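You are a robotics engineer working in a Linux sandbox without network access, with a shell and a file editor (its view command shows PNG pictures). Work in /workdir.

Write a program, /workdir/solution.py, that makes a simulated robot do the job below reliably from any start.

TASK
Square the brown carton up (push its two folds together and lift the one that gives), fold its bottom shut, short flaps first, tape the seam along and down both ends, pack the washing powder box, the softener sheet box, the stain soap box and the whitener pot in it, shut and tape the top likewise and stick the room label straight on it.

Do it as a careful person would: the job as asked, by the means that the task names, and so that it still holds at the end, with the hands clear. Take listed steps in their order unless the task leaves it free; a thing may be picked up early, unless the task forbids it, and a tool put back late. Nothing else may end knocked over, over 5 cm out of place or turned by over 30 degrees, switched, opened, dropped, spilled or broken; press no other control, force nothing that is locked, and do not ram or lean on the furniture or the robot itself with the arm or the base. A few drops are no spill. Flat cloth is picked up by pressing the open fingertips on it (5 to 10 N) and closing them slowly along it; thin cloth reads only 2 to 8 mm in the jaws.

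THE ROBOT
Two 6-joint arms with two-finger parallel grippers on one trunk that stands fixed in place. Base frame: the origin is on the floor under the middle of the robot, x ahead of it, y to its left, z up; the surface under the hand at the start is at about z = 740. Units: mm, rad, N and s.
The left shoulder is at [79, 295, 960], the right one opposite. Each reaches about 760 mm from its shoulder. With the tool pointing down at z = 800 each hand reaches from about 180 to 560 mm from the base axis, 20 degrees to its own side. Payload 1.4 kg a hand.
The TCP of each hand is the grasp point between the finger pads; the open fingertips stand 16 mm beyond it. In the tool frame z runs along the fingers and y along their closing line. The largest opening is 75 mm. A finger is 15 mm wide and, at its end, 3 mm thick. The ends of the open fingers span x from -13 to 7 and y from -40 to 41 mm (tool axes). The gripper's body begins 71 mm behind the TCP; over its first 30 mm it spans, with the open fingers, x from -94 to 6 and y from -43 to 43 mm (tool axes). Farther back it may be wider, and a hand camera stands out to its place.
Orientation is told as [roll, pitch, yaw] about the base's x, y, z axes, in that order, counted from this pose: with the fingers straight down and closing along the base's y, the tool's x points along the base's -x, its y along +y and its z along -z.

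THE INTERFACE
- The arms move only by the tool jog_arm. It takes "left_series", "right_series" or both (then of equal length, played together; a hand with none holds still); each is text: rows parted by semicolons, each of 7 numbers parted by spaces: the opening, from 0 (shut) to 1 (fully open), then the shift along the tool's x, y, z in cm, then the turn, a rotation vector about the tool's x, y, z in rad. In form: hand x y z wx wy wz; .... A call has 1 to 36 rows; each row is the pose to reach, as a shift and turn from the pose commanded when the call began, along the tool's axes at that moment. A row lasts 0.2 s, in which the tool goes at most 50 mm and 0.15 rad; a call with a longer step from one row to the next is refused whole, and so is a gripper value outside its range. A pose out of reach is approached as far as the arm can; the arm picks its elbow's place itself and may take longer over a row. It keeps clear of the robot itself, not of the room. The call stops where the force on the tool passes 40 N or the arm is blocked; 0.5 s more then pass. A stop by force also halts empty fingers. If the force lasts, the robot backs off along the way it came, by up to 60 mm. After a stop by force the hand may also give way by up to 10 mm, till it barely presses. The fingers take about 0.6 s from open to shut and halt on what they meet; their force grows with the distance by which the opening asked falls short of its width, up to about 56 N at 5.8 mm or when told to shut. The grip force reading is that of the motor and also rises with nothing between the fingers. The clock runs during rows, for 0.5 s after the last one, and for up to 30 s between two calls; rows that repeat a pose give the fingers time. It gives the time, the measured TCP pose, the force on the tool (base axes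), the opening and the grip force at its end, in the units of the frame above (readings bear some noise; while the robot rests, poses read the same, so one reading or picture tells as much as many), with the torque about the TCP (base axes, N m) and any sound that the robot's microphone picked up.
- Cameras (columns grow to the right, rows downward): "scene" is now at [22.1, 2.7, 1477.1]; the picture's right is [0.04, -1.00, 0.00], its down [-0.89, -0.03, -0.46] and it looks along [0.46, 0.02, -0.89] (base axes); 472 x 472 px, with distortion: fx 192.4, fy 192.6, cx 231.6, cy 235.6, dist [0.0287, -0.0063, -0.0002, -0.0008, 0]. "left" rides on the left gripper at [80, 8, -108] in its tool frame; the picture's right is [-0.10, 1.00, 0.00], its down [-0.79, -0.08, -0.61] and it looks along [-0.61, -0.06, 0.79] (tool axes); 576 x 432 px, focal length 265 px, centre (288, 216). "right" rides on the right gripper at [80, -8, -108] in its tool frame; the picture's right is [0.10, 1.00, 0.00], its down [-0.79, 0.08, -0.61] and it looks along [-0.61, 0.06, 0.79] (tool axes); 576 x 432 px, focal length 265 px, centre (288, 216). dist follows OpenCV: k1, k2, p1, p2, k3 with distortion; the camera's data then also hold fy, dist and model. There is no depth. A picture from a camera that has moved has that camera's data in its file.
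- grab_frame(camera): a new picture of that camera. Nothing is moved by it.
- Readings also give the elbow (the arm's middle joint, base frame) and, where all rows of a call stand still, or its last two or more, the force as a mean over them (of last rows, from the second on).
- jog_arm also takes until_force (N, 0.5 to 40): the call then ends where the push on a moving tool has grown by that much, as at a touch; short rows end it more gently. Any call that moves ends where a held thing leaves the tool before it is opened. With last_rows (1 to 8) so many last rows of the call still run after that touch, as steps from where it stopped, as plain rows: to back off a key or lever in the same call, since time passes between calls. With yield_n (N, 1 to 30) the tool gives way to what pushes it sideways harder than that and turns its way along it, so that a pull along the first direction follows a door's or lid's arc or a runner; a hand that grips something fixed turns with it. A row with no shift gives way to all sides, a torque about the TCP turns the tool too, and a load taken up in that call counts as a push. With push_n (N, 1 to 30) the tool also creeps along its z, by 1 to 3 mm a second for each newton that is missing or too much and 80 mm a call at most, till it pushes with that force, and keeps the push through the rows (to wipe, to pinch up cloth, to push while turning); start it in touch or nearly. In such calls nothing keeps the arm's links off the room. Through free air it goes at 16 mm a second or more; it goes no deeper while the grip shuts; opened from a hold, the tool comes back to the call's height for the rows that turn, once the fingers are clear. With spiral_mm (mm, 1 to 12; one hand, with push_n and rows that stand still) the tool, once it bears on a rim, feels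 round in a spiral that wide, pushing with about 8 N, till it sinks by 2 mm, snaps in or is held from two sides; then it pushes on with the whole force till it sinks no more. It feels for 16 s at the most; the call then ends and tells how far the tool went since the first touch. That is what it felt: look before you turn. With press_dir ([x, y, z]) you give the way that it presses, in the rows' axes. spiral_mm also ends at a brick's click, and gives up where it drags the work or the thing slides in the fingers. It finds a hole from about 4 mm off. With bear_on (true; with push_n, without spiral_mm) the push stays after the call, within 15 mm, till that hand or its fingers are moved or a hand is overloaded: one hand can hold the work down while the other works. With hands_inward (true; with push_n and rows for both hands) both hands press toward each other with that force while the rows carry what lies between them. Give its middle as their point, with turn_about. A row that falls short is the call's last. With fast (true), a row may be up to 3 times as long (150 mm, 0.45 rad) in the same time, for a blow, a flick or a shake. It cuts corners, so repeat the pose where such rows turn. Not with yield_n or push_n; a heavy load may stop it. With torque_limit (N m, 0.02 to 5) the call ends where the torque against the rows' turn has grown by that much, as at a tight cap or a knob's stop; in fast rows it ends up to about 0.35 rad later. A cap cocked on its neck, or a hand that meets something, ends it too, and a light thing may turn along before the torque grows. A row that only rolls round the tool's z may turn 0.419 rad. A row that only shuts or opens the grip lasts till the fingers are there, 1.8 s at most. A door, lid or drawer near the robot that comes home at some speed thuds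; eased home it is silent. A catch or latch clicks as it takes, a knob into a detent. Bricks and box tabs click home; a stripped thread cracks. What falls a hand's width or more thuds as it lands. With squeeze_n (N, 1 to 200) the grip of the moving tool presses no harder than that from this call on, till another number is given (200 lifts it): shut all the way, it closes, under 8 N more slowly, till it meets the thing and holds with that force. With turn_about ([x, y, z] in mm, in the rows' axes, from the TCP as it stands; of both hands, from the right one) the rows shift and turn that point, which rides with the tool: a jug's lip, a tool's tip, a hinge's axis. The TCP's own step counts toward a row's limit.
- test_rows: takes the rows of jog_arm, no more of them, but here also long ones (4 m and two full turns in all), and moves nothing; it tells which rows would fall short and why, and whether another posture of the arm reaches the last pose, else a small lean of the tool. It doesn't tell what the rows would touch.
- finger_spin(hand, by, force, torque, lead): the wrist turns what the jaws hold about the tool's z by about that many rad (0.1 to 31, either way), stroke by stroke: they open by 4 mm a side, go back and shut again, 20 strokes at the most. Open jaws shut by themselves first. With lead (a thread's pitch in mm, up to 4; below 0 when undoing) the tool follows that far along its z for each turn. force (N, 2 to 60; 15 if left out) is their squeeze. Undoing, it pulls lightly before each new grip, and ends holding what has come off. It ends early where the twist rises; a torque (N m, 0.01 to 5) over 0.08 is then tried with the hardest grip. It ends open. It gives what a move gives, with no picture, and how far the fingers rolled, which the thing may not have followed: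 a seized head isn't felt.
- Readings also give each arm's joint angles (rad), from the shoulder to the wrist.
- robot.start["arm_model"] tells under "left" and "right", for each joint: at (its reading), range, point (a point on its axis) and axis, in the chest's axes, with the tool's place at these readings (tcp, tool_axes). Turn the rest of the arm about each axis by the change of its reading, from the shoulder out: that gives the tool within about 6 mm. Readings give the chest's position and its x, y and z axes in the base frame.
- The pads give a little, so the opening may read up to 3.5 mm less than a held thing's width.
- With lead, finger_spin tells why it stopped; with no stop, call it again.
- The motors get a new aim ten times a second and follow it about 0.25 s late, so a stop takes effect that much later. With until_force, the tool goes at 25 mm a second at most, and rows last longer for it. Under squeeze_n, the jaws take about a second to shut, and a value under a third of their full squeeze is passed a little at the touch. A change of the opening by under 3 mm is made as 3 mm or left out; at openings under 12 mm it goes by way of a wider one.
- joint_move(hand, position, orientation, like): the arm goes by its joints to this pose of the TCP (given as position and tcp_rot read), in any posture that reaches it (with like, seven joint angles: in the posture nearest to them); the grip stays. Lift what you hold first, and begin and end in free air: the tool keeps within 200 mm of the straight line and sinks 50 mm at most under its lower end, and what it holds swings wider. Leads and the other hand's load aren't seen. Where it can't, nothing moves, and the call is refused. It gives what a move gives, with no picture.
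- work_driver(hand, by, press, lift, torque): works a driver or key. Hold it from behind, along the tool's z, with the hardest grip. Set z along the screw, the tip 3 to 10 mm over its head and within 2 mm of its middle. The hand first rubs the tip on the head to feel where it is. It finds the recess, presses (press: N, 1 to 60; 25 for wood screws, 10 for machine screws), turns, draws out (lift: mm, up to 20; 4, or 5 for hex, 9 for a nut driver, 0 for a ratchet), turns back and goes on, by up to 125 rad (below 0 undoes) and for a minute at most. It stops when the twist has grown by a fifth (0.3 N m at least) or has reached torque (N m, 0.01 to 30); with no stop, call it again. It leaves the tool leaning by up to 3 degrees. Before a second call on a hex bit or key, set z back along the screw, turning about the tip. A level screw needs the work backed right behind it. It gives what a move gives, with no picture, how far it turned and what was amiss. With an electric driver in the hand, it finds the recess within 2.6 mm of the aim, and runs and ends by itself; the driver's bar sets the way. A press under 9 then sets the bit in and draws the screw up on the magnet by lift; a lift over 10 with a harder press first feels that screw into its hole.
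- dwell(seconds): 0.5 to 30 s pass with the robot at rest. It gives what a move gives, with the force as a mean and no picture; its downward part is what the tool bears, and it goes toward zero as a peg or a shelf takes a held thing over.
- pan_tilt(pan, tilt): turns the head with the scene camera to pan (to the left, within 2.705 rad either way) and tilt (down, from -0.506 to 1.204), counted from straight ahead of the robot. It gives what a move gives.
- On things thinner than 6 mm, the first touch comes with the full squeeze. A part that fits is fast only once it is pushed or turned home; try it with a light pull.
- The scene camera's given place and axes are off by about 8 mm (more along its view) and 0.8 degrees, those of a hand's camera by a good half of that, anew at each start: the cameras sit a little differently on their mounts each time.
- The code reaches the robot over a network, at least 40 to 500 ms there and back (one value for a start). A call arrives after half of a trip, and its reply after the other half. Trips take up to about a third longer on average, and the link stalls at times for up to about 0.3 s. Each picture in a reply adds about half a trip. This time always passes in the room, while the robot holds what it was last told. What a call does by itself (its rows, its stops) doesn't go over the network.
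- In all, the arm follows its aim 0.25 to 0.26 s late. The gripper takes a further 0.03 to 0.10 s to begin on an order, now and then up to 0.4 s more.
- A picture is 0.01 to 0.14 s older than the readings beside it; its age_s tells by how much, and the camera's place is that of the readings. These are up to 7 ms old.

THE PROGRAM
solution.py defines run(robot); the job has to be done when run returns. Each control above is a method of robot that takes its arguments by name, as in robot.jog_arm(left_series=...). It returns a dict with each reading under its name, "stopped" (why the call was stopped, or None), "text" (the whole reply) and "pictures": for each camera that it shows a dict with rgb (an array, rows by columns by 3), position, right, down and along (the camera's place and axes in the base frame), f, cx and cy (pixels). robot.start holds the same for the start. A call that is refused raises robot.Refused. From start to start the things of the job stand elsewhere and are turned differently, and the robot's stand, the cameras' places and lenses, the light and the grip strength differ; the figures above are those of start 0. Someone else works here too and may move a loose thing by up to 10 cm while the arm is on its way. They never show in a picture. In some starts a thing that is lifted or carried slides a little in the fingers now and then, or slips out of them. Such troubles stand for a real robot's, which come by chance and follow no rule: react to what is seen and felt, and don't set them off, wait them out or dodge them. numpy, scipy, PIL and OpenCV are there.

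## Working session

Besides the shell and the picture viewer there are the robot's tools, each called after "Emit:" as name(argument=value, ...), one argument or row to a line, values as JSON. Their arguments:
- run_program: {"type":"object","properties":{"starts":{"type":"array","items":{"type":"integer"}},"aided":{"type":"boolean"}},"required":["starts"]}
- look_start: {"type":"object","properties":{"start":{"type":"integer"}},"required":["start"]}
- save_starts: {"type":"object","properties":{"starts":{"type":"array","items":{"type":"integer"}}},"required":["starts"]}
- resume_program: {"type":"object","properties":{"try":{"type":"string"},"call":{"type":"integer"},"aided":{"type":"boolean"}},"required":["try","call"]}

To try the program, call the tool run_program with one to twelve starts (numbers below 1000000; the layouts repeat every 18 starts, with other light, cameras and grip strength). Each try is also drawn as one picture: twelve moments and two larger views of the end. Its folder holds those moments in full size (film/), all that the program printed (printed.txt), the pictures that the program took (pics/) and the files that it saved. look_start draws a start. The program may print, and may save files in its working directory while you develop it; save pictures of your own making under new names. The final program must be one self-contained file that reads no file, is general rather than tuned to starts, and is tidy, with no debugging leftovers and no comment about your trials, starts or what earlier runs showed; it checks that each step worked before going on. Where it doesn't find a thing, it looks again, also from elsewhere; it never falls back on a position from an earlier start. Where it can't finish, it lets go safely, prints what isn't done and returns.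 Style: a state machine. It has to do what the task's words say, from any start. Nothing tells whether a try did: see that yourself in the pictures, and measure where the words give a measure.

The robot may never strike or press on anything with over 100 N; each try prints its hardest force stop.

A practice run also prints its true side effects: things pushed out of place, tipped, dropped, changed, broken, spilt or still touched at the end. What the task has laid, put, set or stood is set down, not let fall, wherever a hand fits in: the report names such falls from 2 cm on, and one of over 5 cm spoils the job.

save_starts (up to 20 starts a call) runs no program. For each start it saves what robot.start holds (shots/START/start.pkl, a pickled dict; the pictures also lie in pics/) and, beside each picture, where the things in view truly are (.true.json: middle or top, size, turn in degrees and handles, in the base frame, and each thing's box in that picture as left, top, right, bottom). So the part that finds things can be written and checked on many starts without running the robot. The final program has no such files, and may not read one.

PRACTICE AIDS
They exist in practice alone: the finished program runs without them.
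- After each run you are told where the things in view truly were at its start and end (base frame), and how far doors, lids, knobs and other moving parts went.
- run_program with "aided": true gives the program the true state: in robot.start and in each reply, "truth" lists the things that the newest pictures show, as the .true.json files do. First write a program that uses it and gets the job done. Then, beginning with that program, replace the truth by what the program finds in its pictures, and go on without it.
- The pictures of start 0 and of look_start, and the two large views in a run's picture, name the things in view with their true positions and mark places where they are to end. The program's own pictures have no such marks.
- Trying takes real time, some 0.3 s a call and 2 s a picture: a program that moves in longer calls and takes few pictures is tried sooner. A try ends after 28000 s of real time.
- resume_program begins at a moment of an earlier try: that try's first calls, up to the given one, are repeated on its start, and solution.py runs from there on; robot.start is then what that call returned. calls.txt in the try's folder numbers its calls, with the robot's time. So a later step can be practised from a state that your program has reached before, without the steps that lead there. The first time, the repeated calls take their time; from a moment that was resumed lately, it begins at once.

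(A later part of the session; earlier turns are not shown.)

```bash
cd /workdir && cat src/c_rig.py
```

```text
# ---------------------------------------------------------------- the robot

ROW_SHIFT, ROW_TURN, ROWS_PER_CALL = 48.0, 0.145, 36
HEAD_TILT = 1.1
ARM_MARGIN = 35


class Rig:
    """Moves both arms in true coordinates and takes pictures with the true camera poses."""

    def __init__(self, robot):
        self.robot = robot
        self.left, self.right = Arm('left', 1, robot.start), Arm('right', -1, robot.start)
        self.arms = {'left': self.left, 'right': self.right}
        self.scene_error = np.zeros(6)
        self.whites = {}
        self.fixed = [PLATFORM, MAST]
        self.heard = Counter()
        self.unsure = set()
        self.settings = {}

    def call(self, control, **arguments):
        try:
            reply = getattr(self.robot, control)(**arguments)
        except self.robot.Refused as refusal:
            raise Trouble(f'{control} was refused: {refusal}')
        if 'left_position' in reply:
            for arm in self.arms.values():
                arm.read(reply)
        for line in reply['text'].split('\n'):
            if line.startswith('heard'):
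                self.heard.update(line.replace(',', ' ').split()[1:])
        return reply

    def wait(self, seconds):
        self.call('dwell', seconds=seconds)

    def move(self, pace=40, rows=1, hold=1, gliding=False, **aims):
        """Go straight from aim to aim, by at most pace mm a row and in at least so many rows for each.

        The jaws go to their new opening at once or, gliding, along with the hand.
        """
        aims = {name: way if isinstance(way, list) else [way] for name, way in aims.items()}
        last = {name: self.arms[name].aim for name in aims}
        for name in aims:
            self.arms[name].extra = np.zeros(3)
        steps = []
        for targets in zip(*aims.values()):
            targets = {name: replace(aim, gap=last[name].gap) if aim.gap is None else aim
                       for name, aim in zip(aims, targets)}
            count = max([rows] + [int(np.ceil(max(norm(aim.p - last[name].p) / pace,
                                                  norm(to_rotvec(last[name].R.T @ aim.R)) / 0.12)))
                                  for name, aim in targets.items()])
            steps += [{name: last[name].towards(aim, (k + 1) / count, gliding) for name, aim in targets.items()}
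                      for k in range(count)]
            last = targets
        self.play(steps + steps[-1:] * hold)

    def play(self, steps):
        """Send steps, each a dict of aims, as rows."""
        for step in steps:
            for name, aim in step.items():
                if joints_for(self.arms[name].side, aim.p, aim.R)[1] < -0.12:
                    raise Trouble(f'the {name} hand cannot reach {np.round(aim.p)}')
        for _ in range(8):
            steps = self.send(steps)
            if not steps:
                return
        raise Trouble('the arms keep stopping')

    def send(self, steps):
        """Play steps and give back those that are left after a harmless stop."""
        arms = [self.arms[name] for name in steps[0]]
        rows, last = [], [Aim(*arm.sent) for arm in arms]
        for index, step in enumerate(steps):
            poses = [Aim(*arm.command(step[arm.name]), step[arm.name].gap) for arm in arms]
            count = int(max(max(norm(b.p - a.p) / ROW_SHIFT, norm(to_rotvec(a.R.T @ b.R)) / ROW_TURN)
                            for a, b in zip(last, poses))) + 1
            rows += [(index, [a.towards(b, (k + 1) / count) for a, b in zip(last, poses)]) for k in range(count)]
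            last = poses
        for first in range(0, len(rows), ROWS_PER_CALL):
            part = rows[first:first + ROWS_PER_CALL]
            series = {}
            for i, arm in enumerate(arms):
                p, R = arm.sent
                series[arm.name + '_series'] = '; '.join(
                    ' '.join(f'{value:.5f}' for value in (min(1, poses[i].gap / OPEN), *((poses[i].p - p) @ R / 10),
                                                          *to_rotvec(R.T @ poses[i].R))) for _, poses in part)
            reply = self.call('jog_arm', **series, **self.settings)
            self.settings = {}
            for arm, pose in zip(arms, part[-1][1]):
                arm.sent, arm.aim = (pose.p, pose.R), steps[part[-1][0]][arm.name]
            if 'out of reach' in reply['text']:
                self.unsure.update(arm.name for arm in arms)
            if reply['stopped']:
                for arm in arms:
                    arm.start_afresh(arm.aim.gap)
                    self.unsure.add(arm.name)
                if 'left the tool' not in reply['text']:
                    raise Trouble(f'the arm was stopped: {reply["stopped"]}')
                row = int(reply['text'].split('stopped in row ')[1].split()[0].strip(':;,'))
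                return steps[part[min(row, len(part)) - 1][0]:]
        return []

    def grip(self, arm, force=200):
        """Shut a hand where it is, with no more than that force from now on."""
        self.settings = dict(squeeze_n=force)
        self.move(rows=6, **{arm.name: replace(arm.aim, gap=PINCH)})

    def track(self, rows=2, pressing=False, beside=(), **aims):
        """Go to aims, making up for the distance by which each hand has lagged; gives the worst lag.

        A hand that is pressing lags along its force for a good reason. Aims beside them are sent as they are.
        """
        extras = {name: self.arms[name].extra for name in aims}
        self.move(rows=rows, hold=0, gliding=True, **dict(beside),
                  **{name: aim.shifted(extras[name]) for name, aim in aims.items()})
        worst = 0
        for name, aim in aims.items():
            arm, force = self.arms[name], aim.load[:3]
            lag = aim.at(arm.work_point) - arm.now().at(arm.work_point)
            if pressing and force.any():
                lag -= unit(force) * (lag @ unit(force))
            arm.extra = np.clip(extras[name] + 0.6 * lag, -30, 30)
            worst = max(worst, norm(lag))
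        return worst

    def follow(self, repeats=0, rows=2, pressing=False, patience=0, holder=None, **aims):
        """Track aims one after another. Where the hands lag, the last one is repeated, and with patience any.

        A holder is the hand that keeps the work in place. It gives under the push, and the aims go along with it.
        """
        stations, beside, drift = list(zip(*aims.values())), {}, np.zeros(3)
        held = holder.staying() if holder else None
        for targets in stations:
            last = targets is stations[-1] and repeats
            for _ in range(1 + (repeats if last else patience)):
                if holder:
                    force = held.load[:3] - 0.6 * targets[0].load[:3] * (1, 1, 0)
                    beside = {holder.name: put(held.at(TIP), held.R, held.gap, force)}
                lag = self.track(rows, pressing, beside, **{name: aim.shifted(drift) for name, aim in zip(aims, targets)})
                if holder:
                    drift = (holder.now().at(TIP) - held.at(TIP)) * (1, 1, 0)
                if max(lag, 0.8 * norm(drift)) > 32:
                    raise Trouble('something is in the way of a hand')
                if lag < (3 if last else 8):
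                    break
        return drift

    def resync(self, arm):
        """Make sure which pose the robot takes as commanded."""
        self.call('joint_move', hand=arm.name, position=arm.told[0].tolist(), orientation=arm.told[1].tolist(),
                  like=np.insert(arm.q, 2, 0).tolist())
        self.unsure.discard(arm.name)

    def route(self, arm, stations, count):
        """Aims along straight lines in joint angles."""
        angles = np.array([joints_for(arm.side, aim.p, aim.R)[0] for aim in stations])
        way = np.r_[0, np.cumsum(np.abs(np.diff(angles, axis=0) * (2.5, 2.5, 2, 1, 1, 1)).max(1) + 1e-6)]
        count = count or max(2, int(way[-1] / 0.11) + 1)
        return [Aim(*chain(arm.side, vec(*(np.interp(s, way, column) for column in angles.T)))[2:], stations[-1].gap)
                for s in np.linspace(0, way[-1], count + 1)[1:]]

    def plan(self, goals, blocks):
        """Routes that keep clear of the blocks and of the other arm, and by how much they fall short of that."""
        blocks = self.fixed + blocks
        starts = {name: arm.aim.slack() for name, arm in self.arms.items()}

        def rooms(step):
            poses = {**starts, **step}
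            apart = ball_gap(*(self.arms[name].balls(poses[name]) for name in poses)) - ARM_MARGIN
            return [apart] + [self.arms[name].room(aim, blocks) for name, aim in step.items()]

        needed = np.minimum(25, np.minimum(rooms({name: starts[name] for name in goals}), rooms(goals)) - 4)
        best = None
        for rise, fall, aside in ((0, 0, 0), (70, 0, 0), (0, 70, 0), (70, 70, 0), (60, 60, 110), (140, 140, 0),
                                  (120, 120, 200), (0, 120, 200), (120, 0, 200)):
            stations = {}
            for name, goal in goals.items():
                out = EY * self.arms[name].side * aside
                stations[name] = [starts[name], starts[name].shifted(UP * rise + out * (rise > 0)),
                                  goal.shifted(UP * fall + out * (fall > 0)), goal]
            count = max(len(self.route(self.arms[name], way, 0)) for name, way in stations.items())
            routes = {name: self.route(self.arms[name], way, count) for name, way in stations.items()}
            spare = min((rooms(dict(zip(routes, step))) - needed).min() for step in zip(*routes.values()))
            if best is None or spare > best[0]:
                best = spare, routes
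            if spare >= 0:
                break
        return best

    def travel(self, blocks, **goals):
        """Bring hands through free air to their goals."""
        for name in self.unsure & set(goals):
            arm = self.arms[name]
            arm.start_afresh(arm.aim.gap)
            self.resync(arm)
        spare, routes = self.plan(goals, blocks)
        if spare < -12 and len(goals) > 1:
            for name in sorted(goals, key=lambda n: -self.plan({n: goals[n]}, blocks)[0]):
                self.travel(blocks, **{name: goals[name]})
        elif spare < -20:
            raise Trouble(f'no free way for the {list(goals)[0]} hand')
        else:
            self.move(pace=45, **routes)

    def snap(self, camera):
        """A picture as the robot gives it, with the robot's own parts marked."""
        view = View(self.call('grab_frame', camera=camera)['pictures'][camera])
        if camera == 'scene':
            view.mounted = view.position, view.axes
            seen = view.nudged(self.scene_error)
        else:
            arm = self.arms[camera]
            _, _, p, R = chain(arm.side, arm.q)
            view.angles = arm.q - PLAY * arm.way
            view.mounted = (view.position - p) @ R, R.T @ view.axes
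            seen = self.hand_view(arm, view, arm.offset, arm.mount)
        solids = [grid(np.linspace(-100, 150, 6), np.linspace(-425, 425, 30), (860, 890))]
        for arm in self.arms.values():
            now = arm.now()
            solids += arm.hand_parts(now)[:4 if arm.name == camera else 5]
            for link in arm.link_balls(now).reshape(3, 7, 4)[:0 if arm.name == camera else 3]:
                solids.append((link[:, None, :3] + link[:, None, 3:] * grid(*[(-0.8, 0.8)] * 3)).reshape(-1, 3))
        seen.hide(solids, 2 if camera == 'scene' else 6)
        seen.white = self.whites.get(camera, seen.white)
        return seen

    @staticmethod
    def hand_view(arm, view, offset, mount):
        _, _, p, R = chain(arm.side, view.angles + offset)
        return view.posed(p + R @ view.mounted[0], R @ view.mounted[1]).nudged(mount)

    @staticmethod
    def looking(arm, target, R, distance, angle=17):
        """The aim that shows a target to the hand's camera, clear of the fingers."""
        return put(target, R, OPEN, point=arm.camera() + distance * vec(-sin(angle), 0, cos(angle)))

    def parked(self, name):
        side = self.arms[name].side
        return Aim(vec(230, 480 * side, 1000), tool(0, 0, 40 * side))
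```

```bash
cd /workdir && cat src/d_job.py
```

```text
# ---------------------------------------------------------------- the job

FOLD = (LONG + SHORT) / 2 - 1
STANDING = TABLE + FLAP + HEIGHT / 2
CREASE_LEAN = {NEAR: 24, FAR: 14}
# A finger's way over the near flap: inward, up, opening, lean and force.
FOLD_DOWN = ((18, 50, OPEN, 31, 3), (30, 43, OPEN, 29, 4), (40, 31, OPEN, 27, 4.5), (47, 16, OPEN, 25, 4.5))
FOLD_FROM_UPRIGHT = ((-38, 60, OPEN, 35, 0), (-8, 55, OPEN, 35, 0), (7, 53, OPEN, 33, 2)) + FOLD_DOWN
FOLD_FROM_OUTSIDE = ((-88, 62, CLOSED, 0, 0), (-86, 20, CLOSED, 0, 0), (-58, 26, CLOSED, 0, 2), (-42, 42, CLOSED, 5, 3),
                     (-24, 50, CLOSED, 12, 3), (-8, 54, 30, 22, 3), (7, 53, 60, 28, 3)) + FOLD_DOWN
NEAR_HOLDING = ((48, 0, OPEN, 24, 4), (46, -9, 64, 24, 5), (44, -9, 53, 24, 5))
# The same over the far flap: inward, up, opening, tilt and force.
FAR_FOLD = ((-36, 92, CLOSED, 48, 0), (-36, 58, CLOSED, 35, 0), (-14, 56, CLOSED, 35, 0), (4, 55, CLOSED, 33, 3),
            (19, 53, CLOSED, 30, 4.5), (32, 47, CLOSED, 26, 5), (42, 38, CLOSED, 21, 5), (49, 26, 18, 15, 5),
            (51, 13, 45, 10, 5))
LONG_FOLD = ((-35, 62, 0), (-12, 60, 0), (0, 60, 2), (12, 59, 4), (24, 54, 5), (36, 44, 5), (45, 31, 5), (51, 16, 5),
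             (53, 4, 5))
LID = HEIGHT / 2 + 4
END = LONG / 2 + 14
GUN_WEIGHT, GRIP_STIFFNESS, TAPE_PRESS = 4.0, 35.0, 8.0
CLAMP_FORCE, GOODS_SQUEEZE = 4.0, 14
PACK_LEAN, FLOOR = -11, HEIGHT / 2 - 3
HANDLE = vec(-50, -17, 0)
DRAG_GRIP = Aim(vec(-74, -17, 3), tool(0, 8))
WORK_GRIP = Aim(HANDLE + 8 * vec(sin(15), 0, -cos(15)), frame(vec(sin(15), 0, -cos(15)), EX))
SEEN_TIPS = np.array([(4.3, -39.1, 16), (4.3, 39.1, 16)])


class Job:
    """The steps of the job. Each step checks its result and returns the step that comes next."""

    def __init__(self, robot):
        self.rig = Rig(robot)
        self.left, self.right = self.rig.left, self.rig.right
        self.flat = None
        self.sightings = []
        self.carton = None
        self.busy = np.zeros((0, 2))
        self.spot = None
        self.pinched_at = 20
        self.label = None
        self.gun_home = None
        self.gun_rest = None
        self.hold = None
        self.roller_shift, self.give = np.zeros(3), np.zeros(3)
        self.brace = None
        self.laid = None
        self.packed = []
        self.good_hold = None
        self.places = {}
        self.tries = Counter()

    # ------------------------------------------------------------ getting ready

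    def blocks(self):
        return [LOW_THINGS] + ([self.carton.bulk()] if self.carton else [])

    def park(self, *names):
        self.rig.travel(self.blocks(), **{name: replace(self.rig.parked(name), gap=self.rig.arms[name].aim.gap)
                                          for name in names or self.rig.arms})

    def get_ready(self):
        self.rig.call('pan_tilt', pan=0, tilt=HEAD_TILT)
        self.rig.unsure.update(self.rig.arms)
        self.park()
        self.rig.whites['scene'] = table_grey([self.rig.snap('scene')])
        return self.survey

    def find_flat(self, view):
        """Where the flat carton lies: x, y and yaw."""
        def scene(x):
            return [(view.nudged(vec(0, 0, x[3], 0, 0, 0)), flat_faces(*x[:3]), CARD_FACE)]

        def slots(x):
            lines = grid([*range(-112, -55, 6), *range(58, 115, 6)], range(27, 44, 2), [12]) @ rz(x[2]).T
            light = view.sample(view.brightness(), view.project(lines + (x[0], x[1], TABLE))).reshape(-1, 9)
            return np.median(np.ptp(light, axis=1))

        for points in view.patches(BROWN, TABLE + 12, 35000)[:3]:
            (x, y), (a, b), angle = cv2.minAreaRect(points[:, :2].astype(np.float32))
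            around = grid(range(-45, 31, 15), range(-60, 61, 15), range(-12, 13, 6), [0])
            around += x, y, wrap(angle + 90 * (a > b), 180), 0
            fit = fit_outlines(scene, best_overlap(scene, around), (20, 20, 6, 8), (8, 5, 3, 3))
            if fit.good(0.45, 14):
                turned = np.r_[fit.x[:2], wrap(fit.x[2] + 180)]
                return turned if slots(turned) > 1.5 * slots(fit.x) else fit.x[:3]
        raise Trouble('the flat carton is not to be seen')

    def calibration_aims(self, arm, count):
        """Poses that show the flat carton from very different postures."""
        middle = vec(*self.flat[:2], TABLE)
        aims = [self.rig.looking(arm, middle, pointing(-arm.side * azimuth, dip, roll), distance)
                for azimuth, dip, roll, distance in grid((0, 35, 70, 100), (30, 50, 70), (-80, -40, 0, 40, 80),
                                                         (320, 400))]
        aims = [aim for aim in aims if arm.room(aim, self.rig.fixed + self.blocks()) > 30
                and PLATFORM.distance(np.linspace(aim.at(arm.camera()), middle - 70 * EX, 20)).min() > 15]
        angles = np.array([joints_for(arm.side, aim.p, aim.R)[0] for aim in aims]) * (2, 2, 2, 1, 1, 0.6)
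        apart = np.linalg.norm(angles[:, None] - angles, axis=2)
        chosen = [int(apart.sum(1).argmin())]
        while len(chosen) < count:
            chosen.append(int(apart[chosen].min(0).argmax()))
        order = min(itertools.permutations(chosen), key=lambda way: apart[way[:-1], way[1:]].sum())
        return [aims[i] for i in order]

    def photograph_flat(self, count):
        """Pictures of the flat carton from all cameras."""
        rig, views = self.rig, {}
        for name, arm in rig.arms.items():
            views[name], lags = [], []
            for aim in self.calibration_aims(arm, count):
                rig.travel(self.blocks(), **{name: aim})
                views[name].append(rig.snap(name))
                lags.append((joints_for(arm.side, *arm.sent)[0] - arm.q) * arm.way)
            self.park(name)
            arm.friction = np.clip((np.median(lags, axis=0) * 2 + arm.friction) / 3, 0.6 * FRICTION, 1.4 * FRICTION)
            rig.whites[name] = table_grey(views[name])
            for view in views[name]:
                view.white = rig.whites[name]
        views['scene'] = rig.snap('scene')
        before, self.flat = self.flat, self.find_flat(views['scene'])
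        if (np.abs(self.flat - before) > (8, 8, 4)).any():
            raise Trouble('the carton was moved')
        return self.flat, views

    def calibrate(self):
        """Find the errors of joints and cameras from pictures of the flat carton, as found and as placed."""
        rig = self.rig
        sightings = self.sightings + [self.photograph_flat(7 if self.sightings else 5)]
        taken = {name: [view for _, views in sightings for view in views[name]] for name in rig.arms}
        tips = {name: fingertips(views) for name, views in taken.items()}

        def scene(x):
            items = []
            for (_, views), flat in zip(sightings, x[30:].reshape(-1, 3)):
                faces = flat_faces(*flat)
                items.append((views['scene'].posed(*views['scene'].mounted).nudged(x[24:30]), faces, CARD_FACE))
                for (name, arm), own in zip(rig.arms.items(), x[:24].reshape(2, 12)):
                    items += [(rig.hand_view(arm, view, own[:6] / 1000, own[6:]), faces, CARD_FACE)
                              for view in views[name]]
            return items

        def tip_misses(x):
            misses = [taken[name][0].posed(*taken[name][0].mounted).nudged(own[6:]).project(SEEN_TIPS) - tips[name]
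                      for name, own in zip(rig.arms, x[:24].reshape(2, 12))]
            return np.tile(np.ravel(misses), 8)

        spread = np.r_[([25] * 6 + [3, 3, 8, 5, 5, 5]) * 2, 4, 4, 7, 8, 8, 8, [20, 20, 5] * len(sightings)]
        guess = np.r_[np.zeros(30), np.ravel([flat for flat, _ in sightings])]
        fit = fit_outlines(scene, guess, spread, (45, 35, 25, 18, 12, 8, 5, 3, 3), tip_misses)
        if not fit.good(0.5):
            raise Trouble('the pictures of the carton do not agree')
        self.sightings, rig.scene_error = sightings, fit.x[24:30]
        for arm, own in zip(rig.arms.values(), fit.x[:24].reshape(2, 12)):
            arm.offset, arm.mount = own[:6] / 1000, own[6:]
            arm.aim = replace(arm.now(), gap=arm.aim.gap)
        return self.survey

    def survey(self):
        """See from above how things lie."""
        self.park()
        view = self.rig.snap('scene')
        self.flat = self.find_flat(view)
        self.map_table(view)
        self.label = self.see_label(view)
        if not self.sightings:
            return self.calibrate
        return self.slide_gun_aside if len(self.sightings) > 1 and self.gun_home is None else self.place_flat

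    def map_table(self, view):
        """Note where the table is taken up by other things than the carton, and where the board leans."""
        light = cv2.GaussianBlur(np.log(view.brightness() + 0.05), (0, 0), 0.7)
        marked = np.hypot(*np.gradient(light)) > 0.045
        marked |= np.linalg.norm(cv2.GaussianBlur(view.chroma(), (0, 0), 1.2), axis=2) > 0.13
        ignored = cv2.dilate(view.paint(flat_faces(*self.flat)), np.ones((13, 13), np.uint8))
        marked &= cv2.dilate(view.hidden | ignored, np.ones((3, 3), np.uint8)) == 0
        _, labels, stats, _ = cv2.connectedComponentsWithStats(marked.astype(np.uint8))
        marked &= stats[labels, cv2.CC_STAT_AREA] > 20
        points = view.on_level(np.argwhere(marked)[:, ::-1].astype(float), TABLE)[:, :2]
        self.busy = points[(np.abs(points - (480, 0)) < (320, 550)).all(1)]
        ahead = self.busy[(self.busy[:, 0] > 480) & (np.abs(self.busy[:, 1] + 60) < 120), 0]
        if len(ahead):
            foot = vec(np.percentile(ahead, 2), -60, TABLE)
            self.rig.fixed = [PLATFORM, MAST, Block(foot + ry(40) @ vec(40, 0, 160), ry(40), vec(40, 270, 170))]

    def free_place(self, wish, leeway, areas):
        """The place nearest to the wish around which these areas (least x and y, greatest x and y) are bare."""
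        def cost(place):
            off = self.busy - place
            return norm(place - wish) + sum(np.maximum(0, np.c_[off - area[:2], area[2:] - off].min(1)).sum()
                                            for area in np.array(areas))
        return min(grid(*(np.arange(-way, way + 1, 10) for way in leeway)) + wish, key=cost)

    # ------------------------------------------------------------ squaring the carton

    def place_flat(self):
        """Slide the flat carton under two fingertips to where there is room to open it."""
        goal = self.free_place(vec(400, -60), (10, 90), [(-135, -200, 135, 200), (-45, -295, 70, 235)])
        self.spot = vec(*self.free_place(vec(400, -35), (10, 40), [(-125, -100, 135, 100)]), TABLE)
        for _ in range(10):
            x, y, yaw = self.flat
            if np.abs(goal - (x, y)).max() < 12 and abs(yaw) < 3:
                return self.open_carton if len(self.sightings) > 1 else self.calibrate
            turn, start = float(np.clip(-yaw, -28, 28)), vec(x, y, TABLE)
            ahead = float(np.clip((400 - x) / 2, -35, 55))

            def tips(t, height, press=0):
                aims = {}
                for name, arm in self.rig.arms.items():
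                    first = start + rz(-turn / 2) @ vec(ahead, arm.side * 100, 0)
                    last = vec(*goal, TABLE) + rz(turn / 2) @ vec(ahead, arm.side * 100, 0)
                    force = press * (0.5 * (t > 0) * unit(last - first) - UP)
                    R = tool(0, -10, turn * (t - 0.5) - arm.side * 10)
                    aims[name] = put(first + (last - first) * t + UP * height, R, CLOSED, force)
                return aims

            self.rig.travel(self.blocks(), **tips(0, 100))
            self.rig.move(**tips(0, 25))
            self.rig.move(rows=3, **tips(0, 11, 6))
            self.rig.move(pace=15, rows=2, hold=2, **tips(1, 11, 6))
            self.rig.move(rows=2, hold=0, **tips(1, 14))
            self.rig.move(rows=3, hold=0, **tips(1, 100))
            self.stand_back()
            self.flat = self.find_flat(self.rig.snap('scene'))
        raise Trouble('the flat carton does not slide')

    def stand_back(self, *names):
        """Take hands out of the view from above."""
        goals = {}
        for name in names or self.rig.arms:
            arm = self.rig.arms[name]
            goals[name] = Aim(vec(370, self.spot[1] + arm.side * 290, 960), tool(0, -15, -10 * arm.side))
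        self.rig.travel(self.blocks(), **goals)

    def open_carton(self):
        """Push the two folds together, lift the left one and bring it up until the tube stands on a short wall.

        The right fold rests a little above the table. It gives most easily to a fingertip's edge at its middle,
        so one right finger stands on the table and holds the other at that height.
        """
        rig, Y = self.rig, rz(self.flat[2])
        side, middle = Y[:, 1], vec(*self.flat[:2], TABLE)
        jaws, tilt = ((17, 23), (14, 23), (CLOSED, 5), (21, 23))[self.tries['opening'] % 4]
        self.tries['opening'] += 1

        def at(y, z, x=-20):
            return middle + Y @ vec(x, y, z)

        def lifter(out, height, force=(0, 0, 0)):
            return put(at(FOLD + out - height ** 2 / 440, height), Y @ tool(-30), 40, force, finger(40))

        def pusher(out, height, force=(0, 0, 0)):
            return put(at(-FOLD - 3 - out, height + jaws * sin(tilt)), Y @ ry(-6) @ tool(tilt), jaws, force,
                       finger(jaws))

        def tips():
            return [arm.now().at(finger(arm.width)) for arm in (self.left, self.right)]

        def outs():
            return (tips()[0] - middle) @ side - FOLD, (middle - tips()[1]) @ side - FOLD - 3

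        def squeeze(push, height):
            flex = 0.3 * (push - 7)
            rig.move(rows=2, left=lifter(left_out - flex, height, push * (UP * (height - 20) / 370 - side)),
                     right=pusher(right_out - flex, floor, push * (side - 0.1 * UP)))
            if sum(outs()) < left_out + right_out - 20 - 2 * flex:
                raise Trouble('a finger slipped over its fold')

        def raised(corner, push, shift=0.0, lift=0.0, lean=5.0):
            foot = at(-FOLD - 4 + shift + lift * cos(corner), lift)
            top = at(-FOLD + SHORT + shift + LONG * cos(corner), 2 + LONG * sin(corner), -20 * ramp(corner, 90, 45))
            grip = top - (2 + 14 * ramp(corner, 45, 95)) * (side * cos(corner) + UP * sin(corner))
            along, k, early = unit(foot - top), ramp(corner, 18, 90), ramp(corner, 40, 18)
            wide, narrow = 40 + 26 * ramp(corner, 45, 80), CLOSED + (jaws - CLOSED) * early
            lean += (tilt - 5) * early
            return dict(left=put(grip + 2 * side * ramp(corner, 45, 95), Y @ ry(-25 * k) @ tool(-30), wide,
                                 push * along, finger(wide)),
                        right=put(foot + UP * narrow * sin(lean), Y @ ry(-6 - 4 * k) @ tool(lean), narrow,
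                                  -push * (along @ side) * side + (2 if lift else -2) * UP, finger(narrow)))

        rig.travel(self.blocks(), left=lifter(20, 100), right=pusher(20, 100))
        rig.move(left=lifter(14, 25), right=pusher(16, 25))
        rig.move(rows=3, left=lifter(12, 0, -3 * UP), right=pusher(14, 0, -3 * UP))
        floor = tips()[1][2] - TABLE - jaws * sin(tilt)
        if max(floor, tips()[0][2] - TABLE) > 5:
            raise Trouble('a finger did not get down to the table')
        for _ in range(2):
            left_out, right_out = outs()
            slack = max(0, left_out + right_out + 6) / 2
            rig.move(rows=4, left=lifter(left_out - slack, 0, -7 * side - 2.5 * UP),
                     right=pusher(right_out - slack, 0, 7 * side - 2.5 * UP))
        left_out, right_out = outs()
        if left_out + right_out < -30:
            raise Trouble('a finger slipped over its fold')
        for push, height in ((10, 14), (14, 26), (21, 30)):
            squeeze(push, height)
        while push < 30 and max(norm(arm.force) for arm in rig.arms.values()) < (27 if tilt > 5 else 33):
            push, height = push + 3, height + 1.5
            squeeze(push, height)
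        squeeze(push - 4, 48)
        squeeze(16, 62)
        middle = middle + side * (left_out - right_out) / 2
        for corner, push in ((20, 12), (25, 8), (35, 6), (45, 4)):
            rig.move(rows=3, **raised(corner, push))
        if not 320 < norm(np.subtract(*tips())) < 359 + left_out + right_out:
            for height in (110, 70, 30, 6):
                rig.move(rows=3, left=lifter(height ** 2 / 1100, height, -4 * side))
            raise Trouble('the fold did not give')
        rig.move(rows=3, **raised(56, 3))
        rig.move(rows=3, **raised(64, 1))
        rig.move(rows=3, **raised(66, 1, -5, 26, 12))
        if tips()[1][2] < TABLE + floor + 13:
            rig.move(rows=2, **raised(66, 0, -5, 38, 12))
        shift = self.spot[1] + 135 - middle[1]
        for station in ((72, 1, shift / 2, 26, 25), (80, 1, shift, 26, 35), (89, 1, shift, 24, 45),
                        (97, 1, shift, 22, 50)):
            rig.move(rows=3, pace=20, hold=0, **raised(*station))

        top = at(-FOLD + SHORT + shift + LONG * cos(97) - 50, 3 + LONG * sin(97), 0)
        rig.move(rows=4, left=put(top, Y @ ry(-25) @ tool(-20), 66, -7 * UP, finger(66, -1)))
        rig.move(rows=3, right=[self.right.aim.shifted(-40 * side + 15 * UP).slack(),
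                                self.right.aim.shifted(-100 * side + 130 * UP).slack()])
        self.carton = Carton(at(-FOLD + SHORT / 2 + shift + LONG / 2 * cos(99), 2 + LONG / 2 * sin(99), 0),
                             Y @ ry(-90), 99)
        return self.stand_up

    def see_carton(self, views, prior, spread=(25, 25, 10, 0.01), around=((0, 0, 0, 0),), flaps=()):
        """The carton that fits the pictures best.

        It may differ from the prior in x, y, yaw and corner, and in the angles of the upper flaps that are named.
        """
        def shape(x):
            upper = vec(*prior.upper)
            upper[list(flaps)] += x[4:]
            return replace(prior, centre=prior.centre + vec(x[0], x[1], 0), R=rz(x[2]) @ prior.R,
                           corner=prior.corner + x[3], upper=tuple(upper))

        def scene(x):
            faces, roof = shape(x).faces(), shape(x).roof()
            return [(view, faces, BROWN) for view in views] + [(view, roof, CARD_FACE) for view in views if roof]

        start = best_overlap(lambda x: scene(x)[:len(views)], np.pad(around, ((0, 0), (0, len(flaps)))))
        fit = fit_outlines(scene, start, (*spread, *[15] * len(flaps)), (16, 10, 7, 5, 3, 3)[2 - len(views):])
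        return shape(fit.x), fit

    def flap_pinch(self, carton, gap, back=0.0, tilt=0.0):
        """The right hand's slanting hold on the upper far flap."""
        up = vec(sin(tilt), 0, cos(tilt))
        R = carton.R @ frame(EY * sin(55) - up * cos(55), -EY * cos(55) - up * sin(55))
        place = carton.flap_point(FAR, -47 * sin(0.7 * tilt), 47 * cos(0.7 * tilt), self.pinched_at)
        return put(place + carton.R @ up * back, R, gap, point=vec(0, 0, 10))

    def take_upper_flap(self, tube):
        """Pinch the flap that points at the robot from the top of the carton, which stands on an end."""
        rig, self.pinched_at = self.rig, 20
        rig.travel([LOW_THINGS] + tube.panels(), right=self.flap_pinch(tube, 60, 75, 22))
        rig.move(pace=15, right=self.flap_pinch(tube, 60, 0, 22))
        self.pinch_flap(self.right)

    def pinch_flap(self, arm):
        self.rig.move(rows=5, **{arm.name: replace(arm.aim, gap=PINCH)})
        if arm.width < 1.6:
            raise Trouble(f'the {arm.name} hand missed the flap')

    def swing_up(self, tube, hanging):
        """Turn the carton by a quarter turn, so that the flap in the right hand points up."""
        way = []
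        for t in np.linspace(0, 1, 13)[1:]:
            centre = tube.centre + (hanging.centre - tube.centre) * t + UP * 40 * sin(180 * t) ** 0.6
            R = rz(tube.yaw * (1 - t) + hanging.yaw * t) @ ry(90 * t - 90)
            way.append(self.flap_pinch(Carton(centre, R, tube.corner + (hanging.corner - tube.corner) * t), PINCH, 0,
                                       22 - 14 * ramp(t, 0, 0.35)))
        self.rig.move(right=way)
        self.carton = hanging

    def let_go_of_flap(self):
        hold = replace(self.right.now(), gap=30)
        self.rig.move(rows=3, right=hold)
        self.rig.move(hold=0, right=hold.shifted(-75 * hold.R[:, 2]))

    def stand_up(self):
        """Take the tube by a short bottom flap and turn it so that its bottom is up."""
        tube, _ = self.see_carton([self.rig.snap('scene')], self.carton, (8, 12, 4, 5),
                                  grid([0], range(-40, 41, 10), [0], range(-10, 16, 5)))
        self.carton = tube
        self.take_upper_flap(tube)
        top = self.left.aim.slack()
        self.rig.move(rows=3, hold=0, left=[top.shifted(by) for by in (8 * UP, vec(0, 25, 40), vec(0, 200, 40))])
        self.swing_up(tube, Carton(vec(self.spot[0] - 20, self.spot[1], STANDING + 35), LEVEL, 60))
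        return self.square_up

    def square_up(self):
        """Bend the hanging tube far past square with a finger inside, so that it springs back to square."""
        rig, tube = self.rig, self.carton
        seen, _ = self.see_carton([rig.snap('scene')], tube, (10, 20, 4, 15),
                                  grid([0], range(-60, 61, 15), [0], (-12, 0, 12, 24)))
        self.pinched_at += (tube.flap_point(FAR, 0, 0) - seen.flap_point(FAR, 0, 0))[1]

        def bent(corner):
            return replace(tube, corner=corner)

        def inside(corner, inward, up=22):
            return put(bent(corner).flap_point(LEFT, inward, up, -60), pointing(-70, 52, 60), CLOSED)

        rig.move(pace=20, right=self.flap_pinch(tube, PINCH, 0, 8))
        rig.travel(self.blocks(), left=inside(60, 55, 115))
        rig.move(rows=3, hold=0, left=inside(60, 55))
        corners = (60, 75, 90, 105, 120, 135, 145, 153)
        rig.move(pace=20, left=[inside(c, 9) for c in corners],
                 right=[self.flap_pinch(bent(c), PINCH, 0, 8) for c in corners])
        rig.wait(3)
        corners = (140, 120, 100, 88)
        rig.move(pace=25, left=[inside(c, 9 + 40 * ramp(c, 120, 88)) for c in corners],
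                 right=[self.flap_pinch(bent(c), PINCH, 0, 8) for c in corners])
        rig.move(left=[inside(88, 49, 115), inside(88, -130, 115)], hold=0)
        self.carton = Carton(self.spot + UP * (STANDING - TABLE), LEVEL)
        rig.move(pace=20, right=[self.flap_pinch(self.carton, PINCH, 0, 8).shifted(vec(-6, 0, 14)),
                                 self.flap_pinch(self.carton, PINCH, 0, 0)])
        self.carton, fit = self.see_carton([rig.snap('scene')], self.carton, (15, 25, 5, 15),
                                           grid([0], (-15, 0, 15), [0], (-15, 0, 15)))
        return self.fold_short_flaps

    # ------------------------------------------------------------ folding flaps

    def over_flap(self, index, inward, up, gap, lean, tilt=6, force=0):
        """One finger at a point over a short flap, the other one towards the outside of the wall."""
        carton, side = self.carton, 1 if index == NEAR else -1
        R = carton.R @ ry(-lean) @ rx(-side * tilt) @ tool(0, 0, -90 * side)
        return put(carton.flap_point(index, inward, up, (42 - 0.5 * max(0, tilt - 6)) * side), R, gap,
                   force * carton.flap_push(index, inward, up), finger(gap))

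    def crease(self, index):
        """The end of the fold of a short flap: the jaws squeeze it towards its wall, so that it stays level."""
        return [self.over_flap(index, inward, up, gap, CREASE_LEAN[index], 6, force) for inward, up, gap, force in
                ((50, -3, OPEN, 4), (48, -18, OPEN, 5), (43, -33, OPEN, 5), (35, -36, 55, 3), (27, -36, 40, 1),
                 (18, -36, 25, 0))]

    def work_against(self, holder, way, **manner):
        """Lead one hand along a way on the carton while the other one holds it."""
        name = 'left' if holder is self.right else 'right'
        drift = self.rig.follow(holder=holder, **manner, **{name: way})
        self.carton = replace(self.carton, centre=self.carton.centre + drift)

    def fold_near_flap(self, stations, ending):
        """Fold the near flap while the right hand holds the carton."""
        rig = self.rig
        way = [self.over_flap(NEAR, inward, up, gap, lean, 6, force) for inward, up, gap, lean, force in stations]
        way += ending
        rig.travel([LOW_THINGS] + self.carton.panels(), left=way.pop(0))
        self.work_against(self.right, way, repeats=1)
        rig.move(rows=5, left=self.left.staying(), right=self.right.staying())

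    def fold_far_flap(self):
        """Fold and crease the far flap while the left hand holds the carton."""
        rig, carton = self.rig, self.carton
        if self.pinched_at is not None:
            ahead = carton.R[:, 0]
            drift = (self.right.now().at(10 * UP) - carton.flap_point(FAR, -2, 47)) @ ahead
            self.carton = replace(carton, centre=carton.centre + ahead * drift)
        way = [self.over_flap(FAR, inward, up, gap, 15, tilt, force) for inward, up, gap, tilt, force in FAR_FOLD]
        self.let_go_of_flap()
        rig.move(right=way[:2])
        self.work_against(self.left, way[2:] + self.crease(FAR), patience=1, repeats=1)
        rig.wait(3)

    def leave_short_flaps(self, near_rest):
        ends, depth = dict(left=NEAR, right=FAR), dict(left=-33 if near_rest == 90 else -9, right=-33)
        self.rig.move(rows=4, **{name: self.over_flap(index, 43, depth[name], OPEN, CREASE_LEAN[index])
                                 for name, index in ends.items()})
        self.rig.move(pace=25, hold=0, **{
            name: [self.over_flap(index, inward, up, gap, CREASE_LEAN[index] + lean, tilt) for inward, up, gap, lean, tilt
                   in ((53, 25, OPEN, 0, 6), (70, 95, OPEN, 3, 42), (45, 100, CLOSED, 3, 48))]
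            for name, index in ends.items()})
        self.carton = replace(self.carton, upper=(near_rest, 90, 0, 0))
        self.stand_back()
        self.look_at_carton(8)

    def fold_short_flaps(self):
        self.fold_near_flap(FOLD_FROM_UPRIGHT, self.crease(NEAR))
        self.fold_far_flap()
        self.leave_short_flaps(90)
        return self.fold_long_flaps

    def on_long_flap(self, name, stations, along=0):
        """A fingertip at points over the long flap on that hand's side."""
        carton, index = self.carton, LEFT if name == 'left' else RIGHT
        return [put(carton.flap_point(index, inward, up, along),
                    pointing(carton.yaw / 2 - 75 * self.rig.arms[name].side, 18 + 12 * ramp(inward, 0, 50)), CLOSED,
                    force * carton.flap_push(index, inward, up)) for inward, up, force in stations]

    def fold_long_flaps(self):
        """Push both long flaps shut at once with a fingertip each, so that the light carton stays where it is."""
        ways = {name: self.on_long_flap(name, LONG_FOLD) for name in self.rig.arms}
        self.rig.travel(self.blocks(), **{name: way.pop(0) for name, way in ways.items()})
        self.rig.follow(1, patience=1, **ways)
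        return self.leave_long_flaps()

    def leave_long_flaps(self, along=0):
        rig = self.rig
        rig.wait(3)
        rig.move(hold=0, **{name: self.on_long_flap(name, ((40, 42, 0), (-20, 90, 0)), along) for name in rig.arms})
        self.carton = replace(self.carton, upper=(90, 90, 52, 52))
        self.stand_back()
        self.look_at_carton(4)
        return self.take_gun
```

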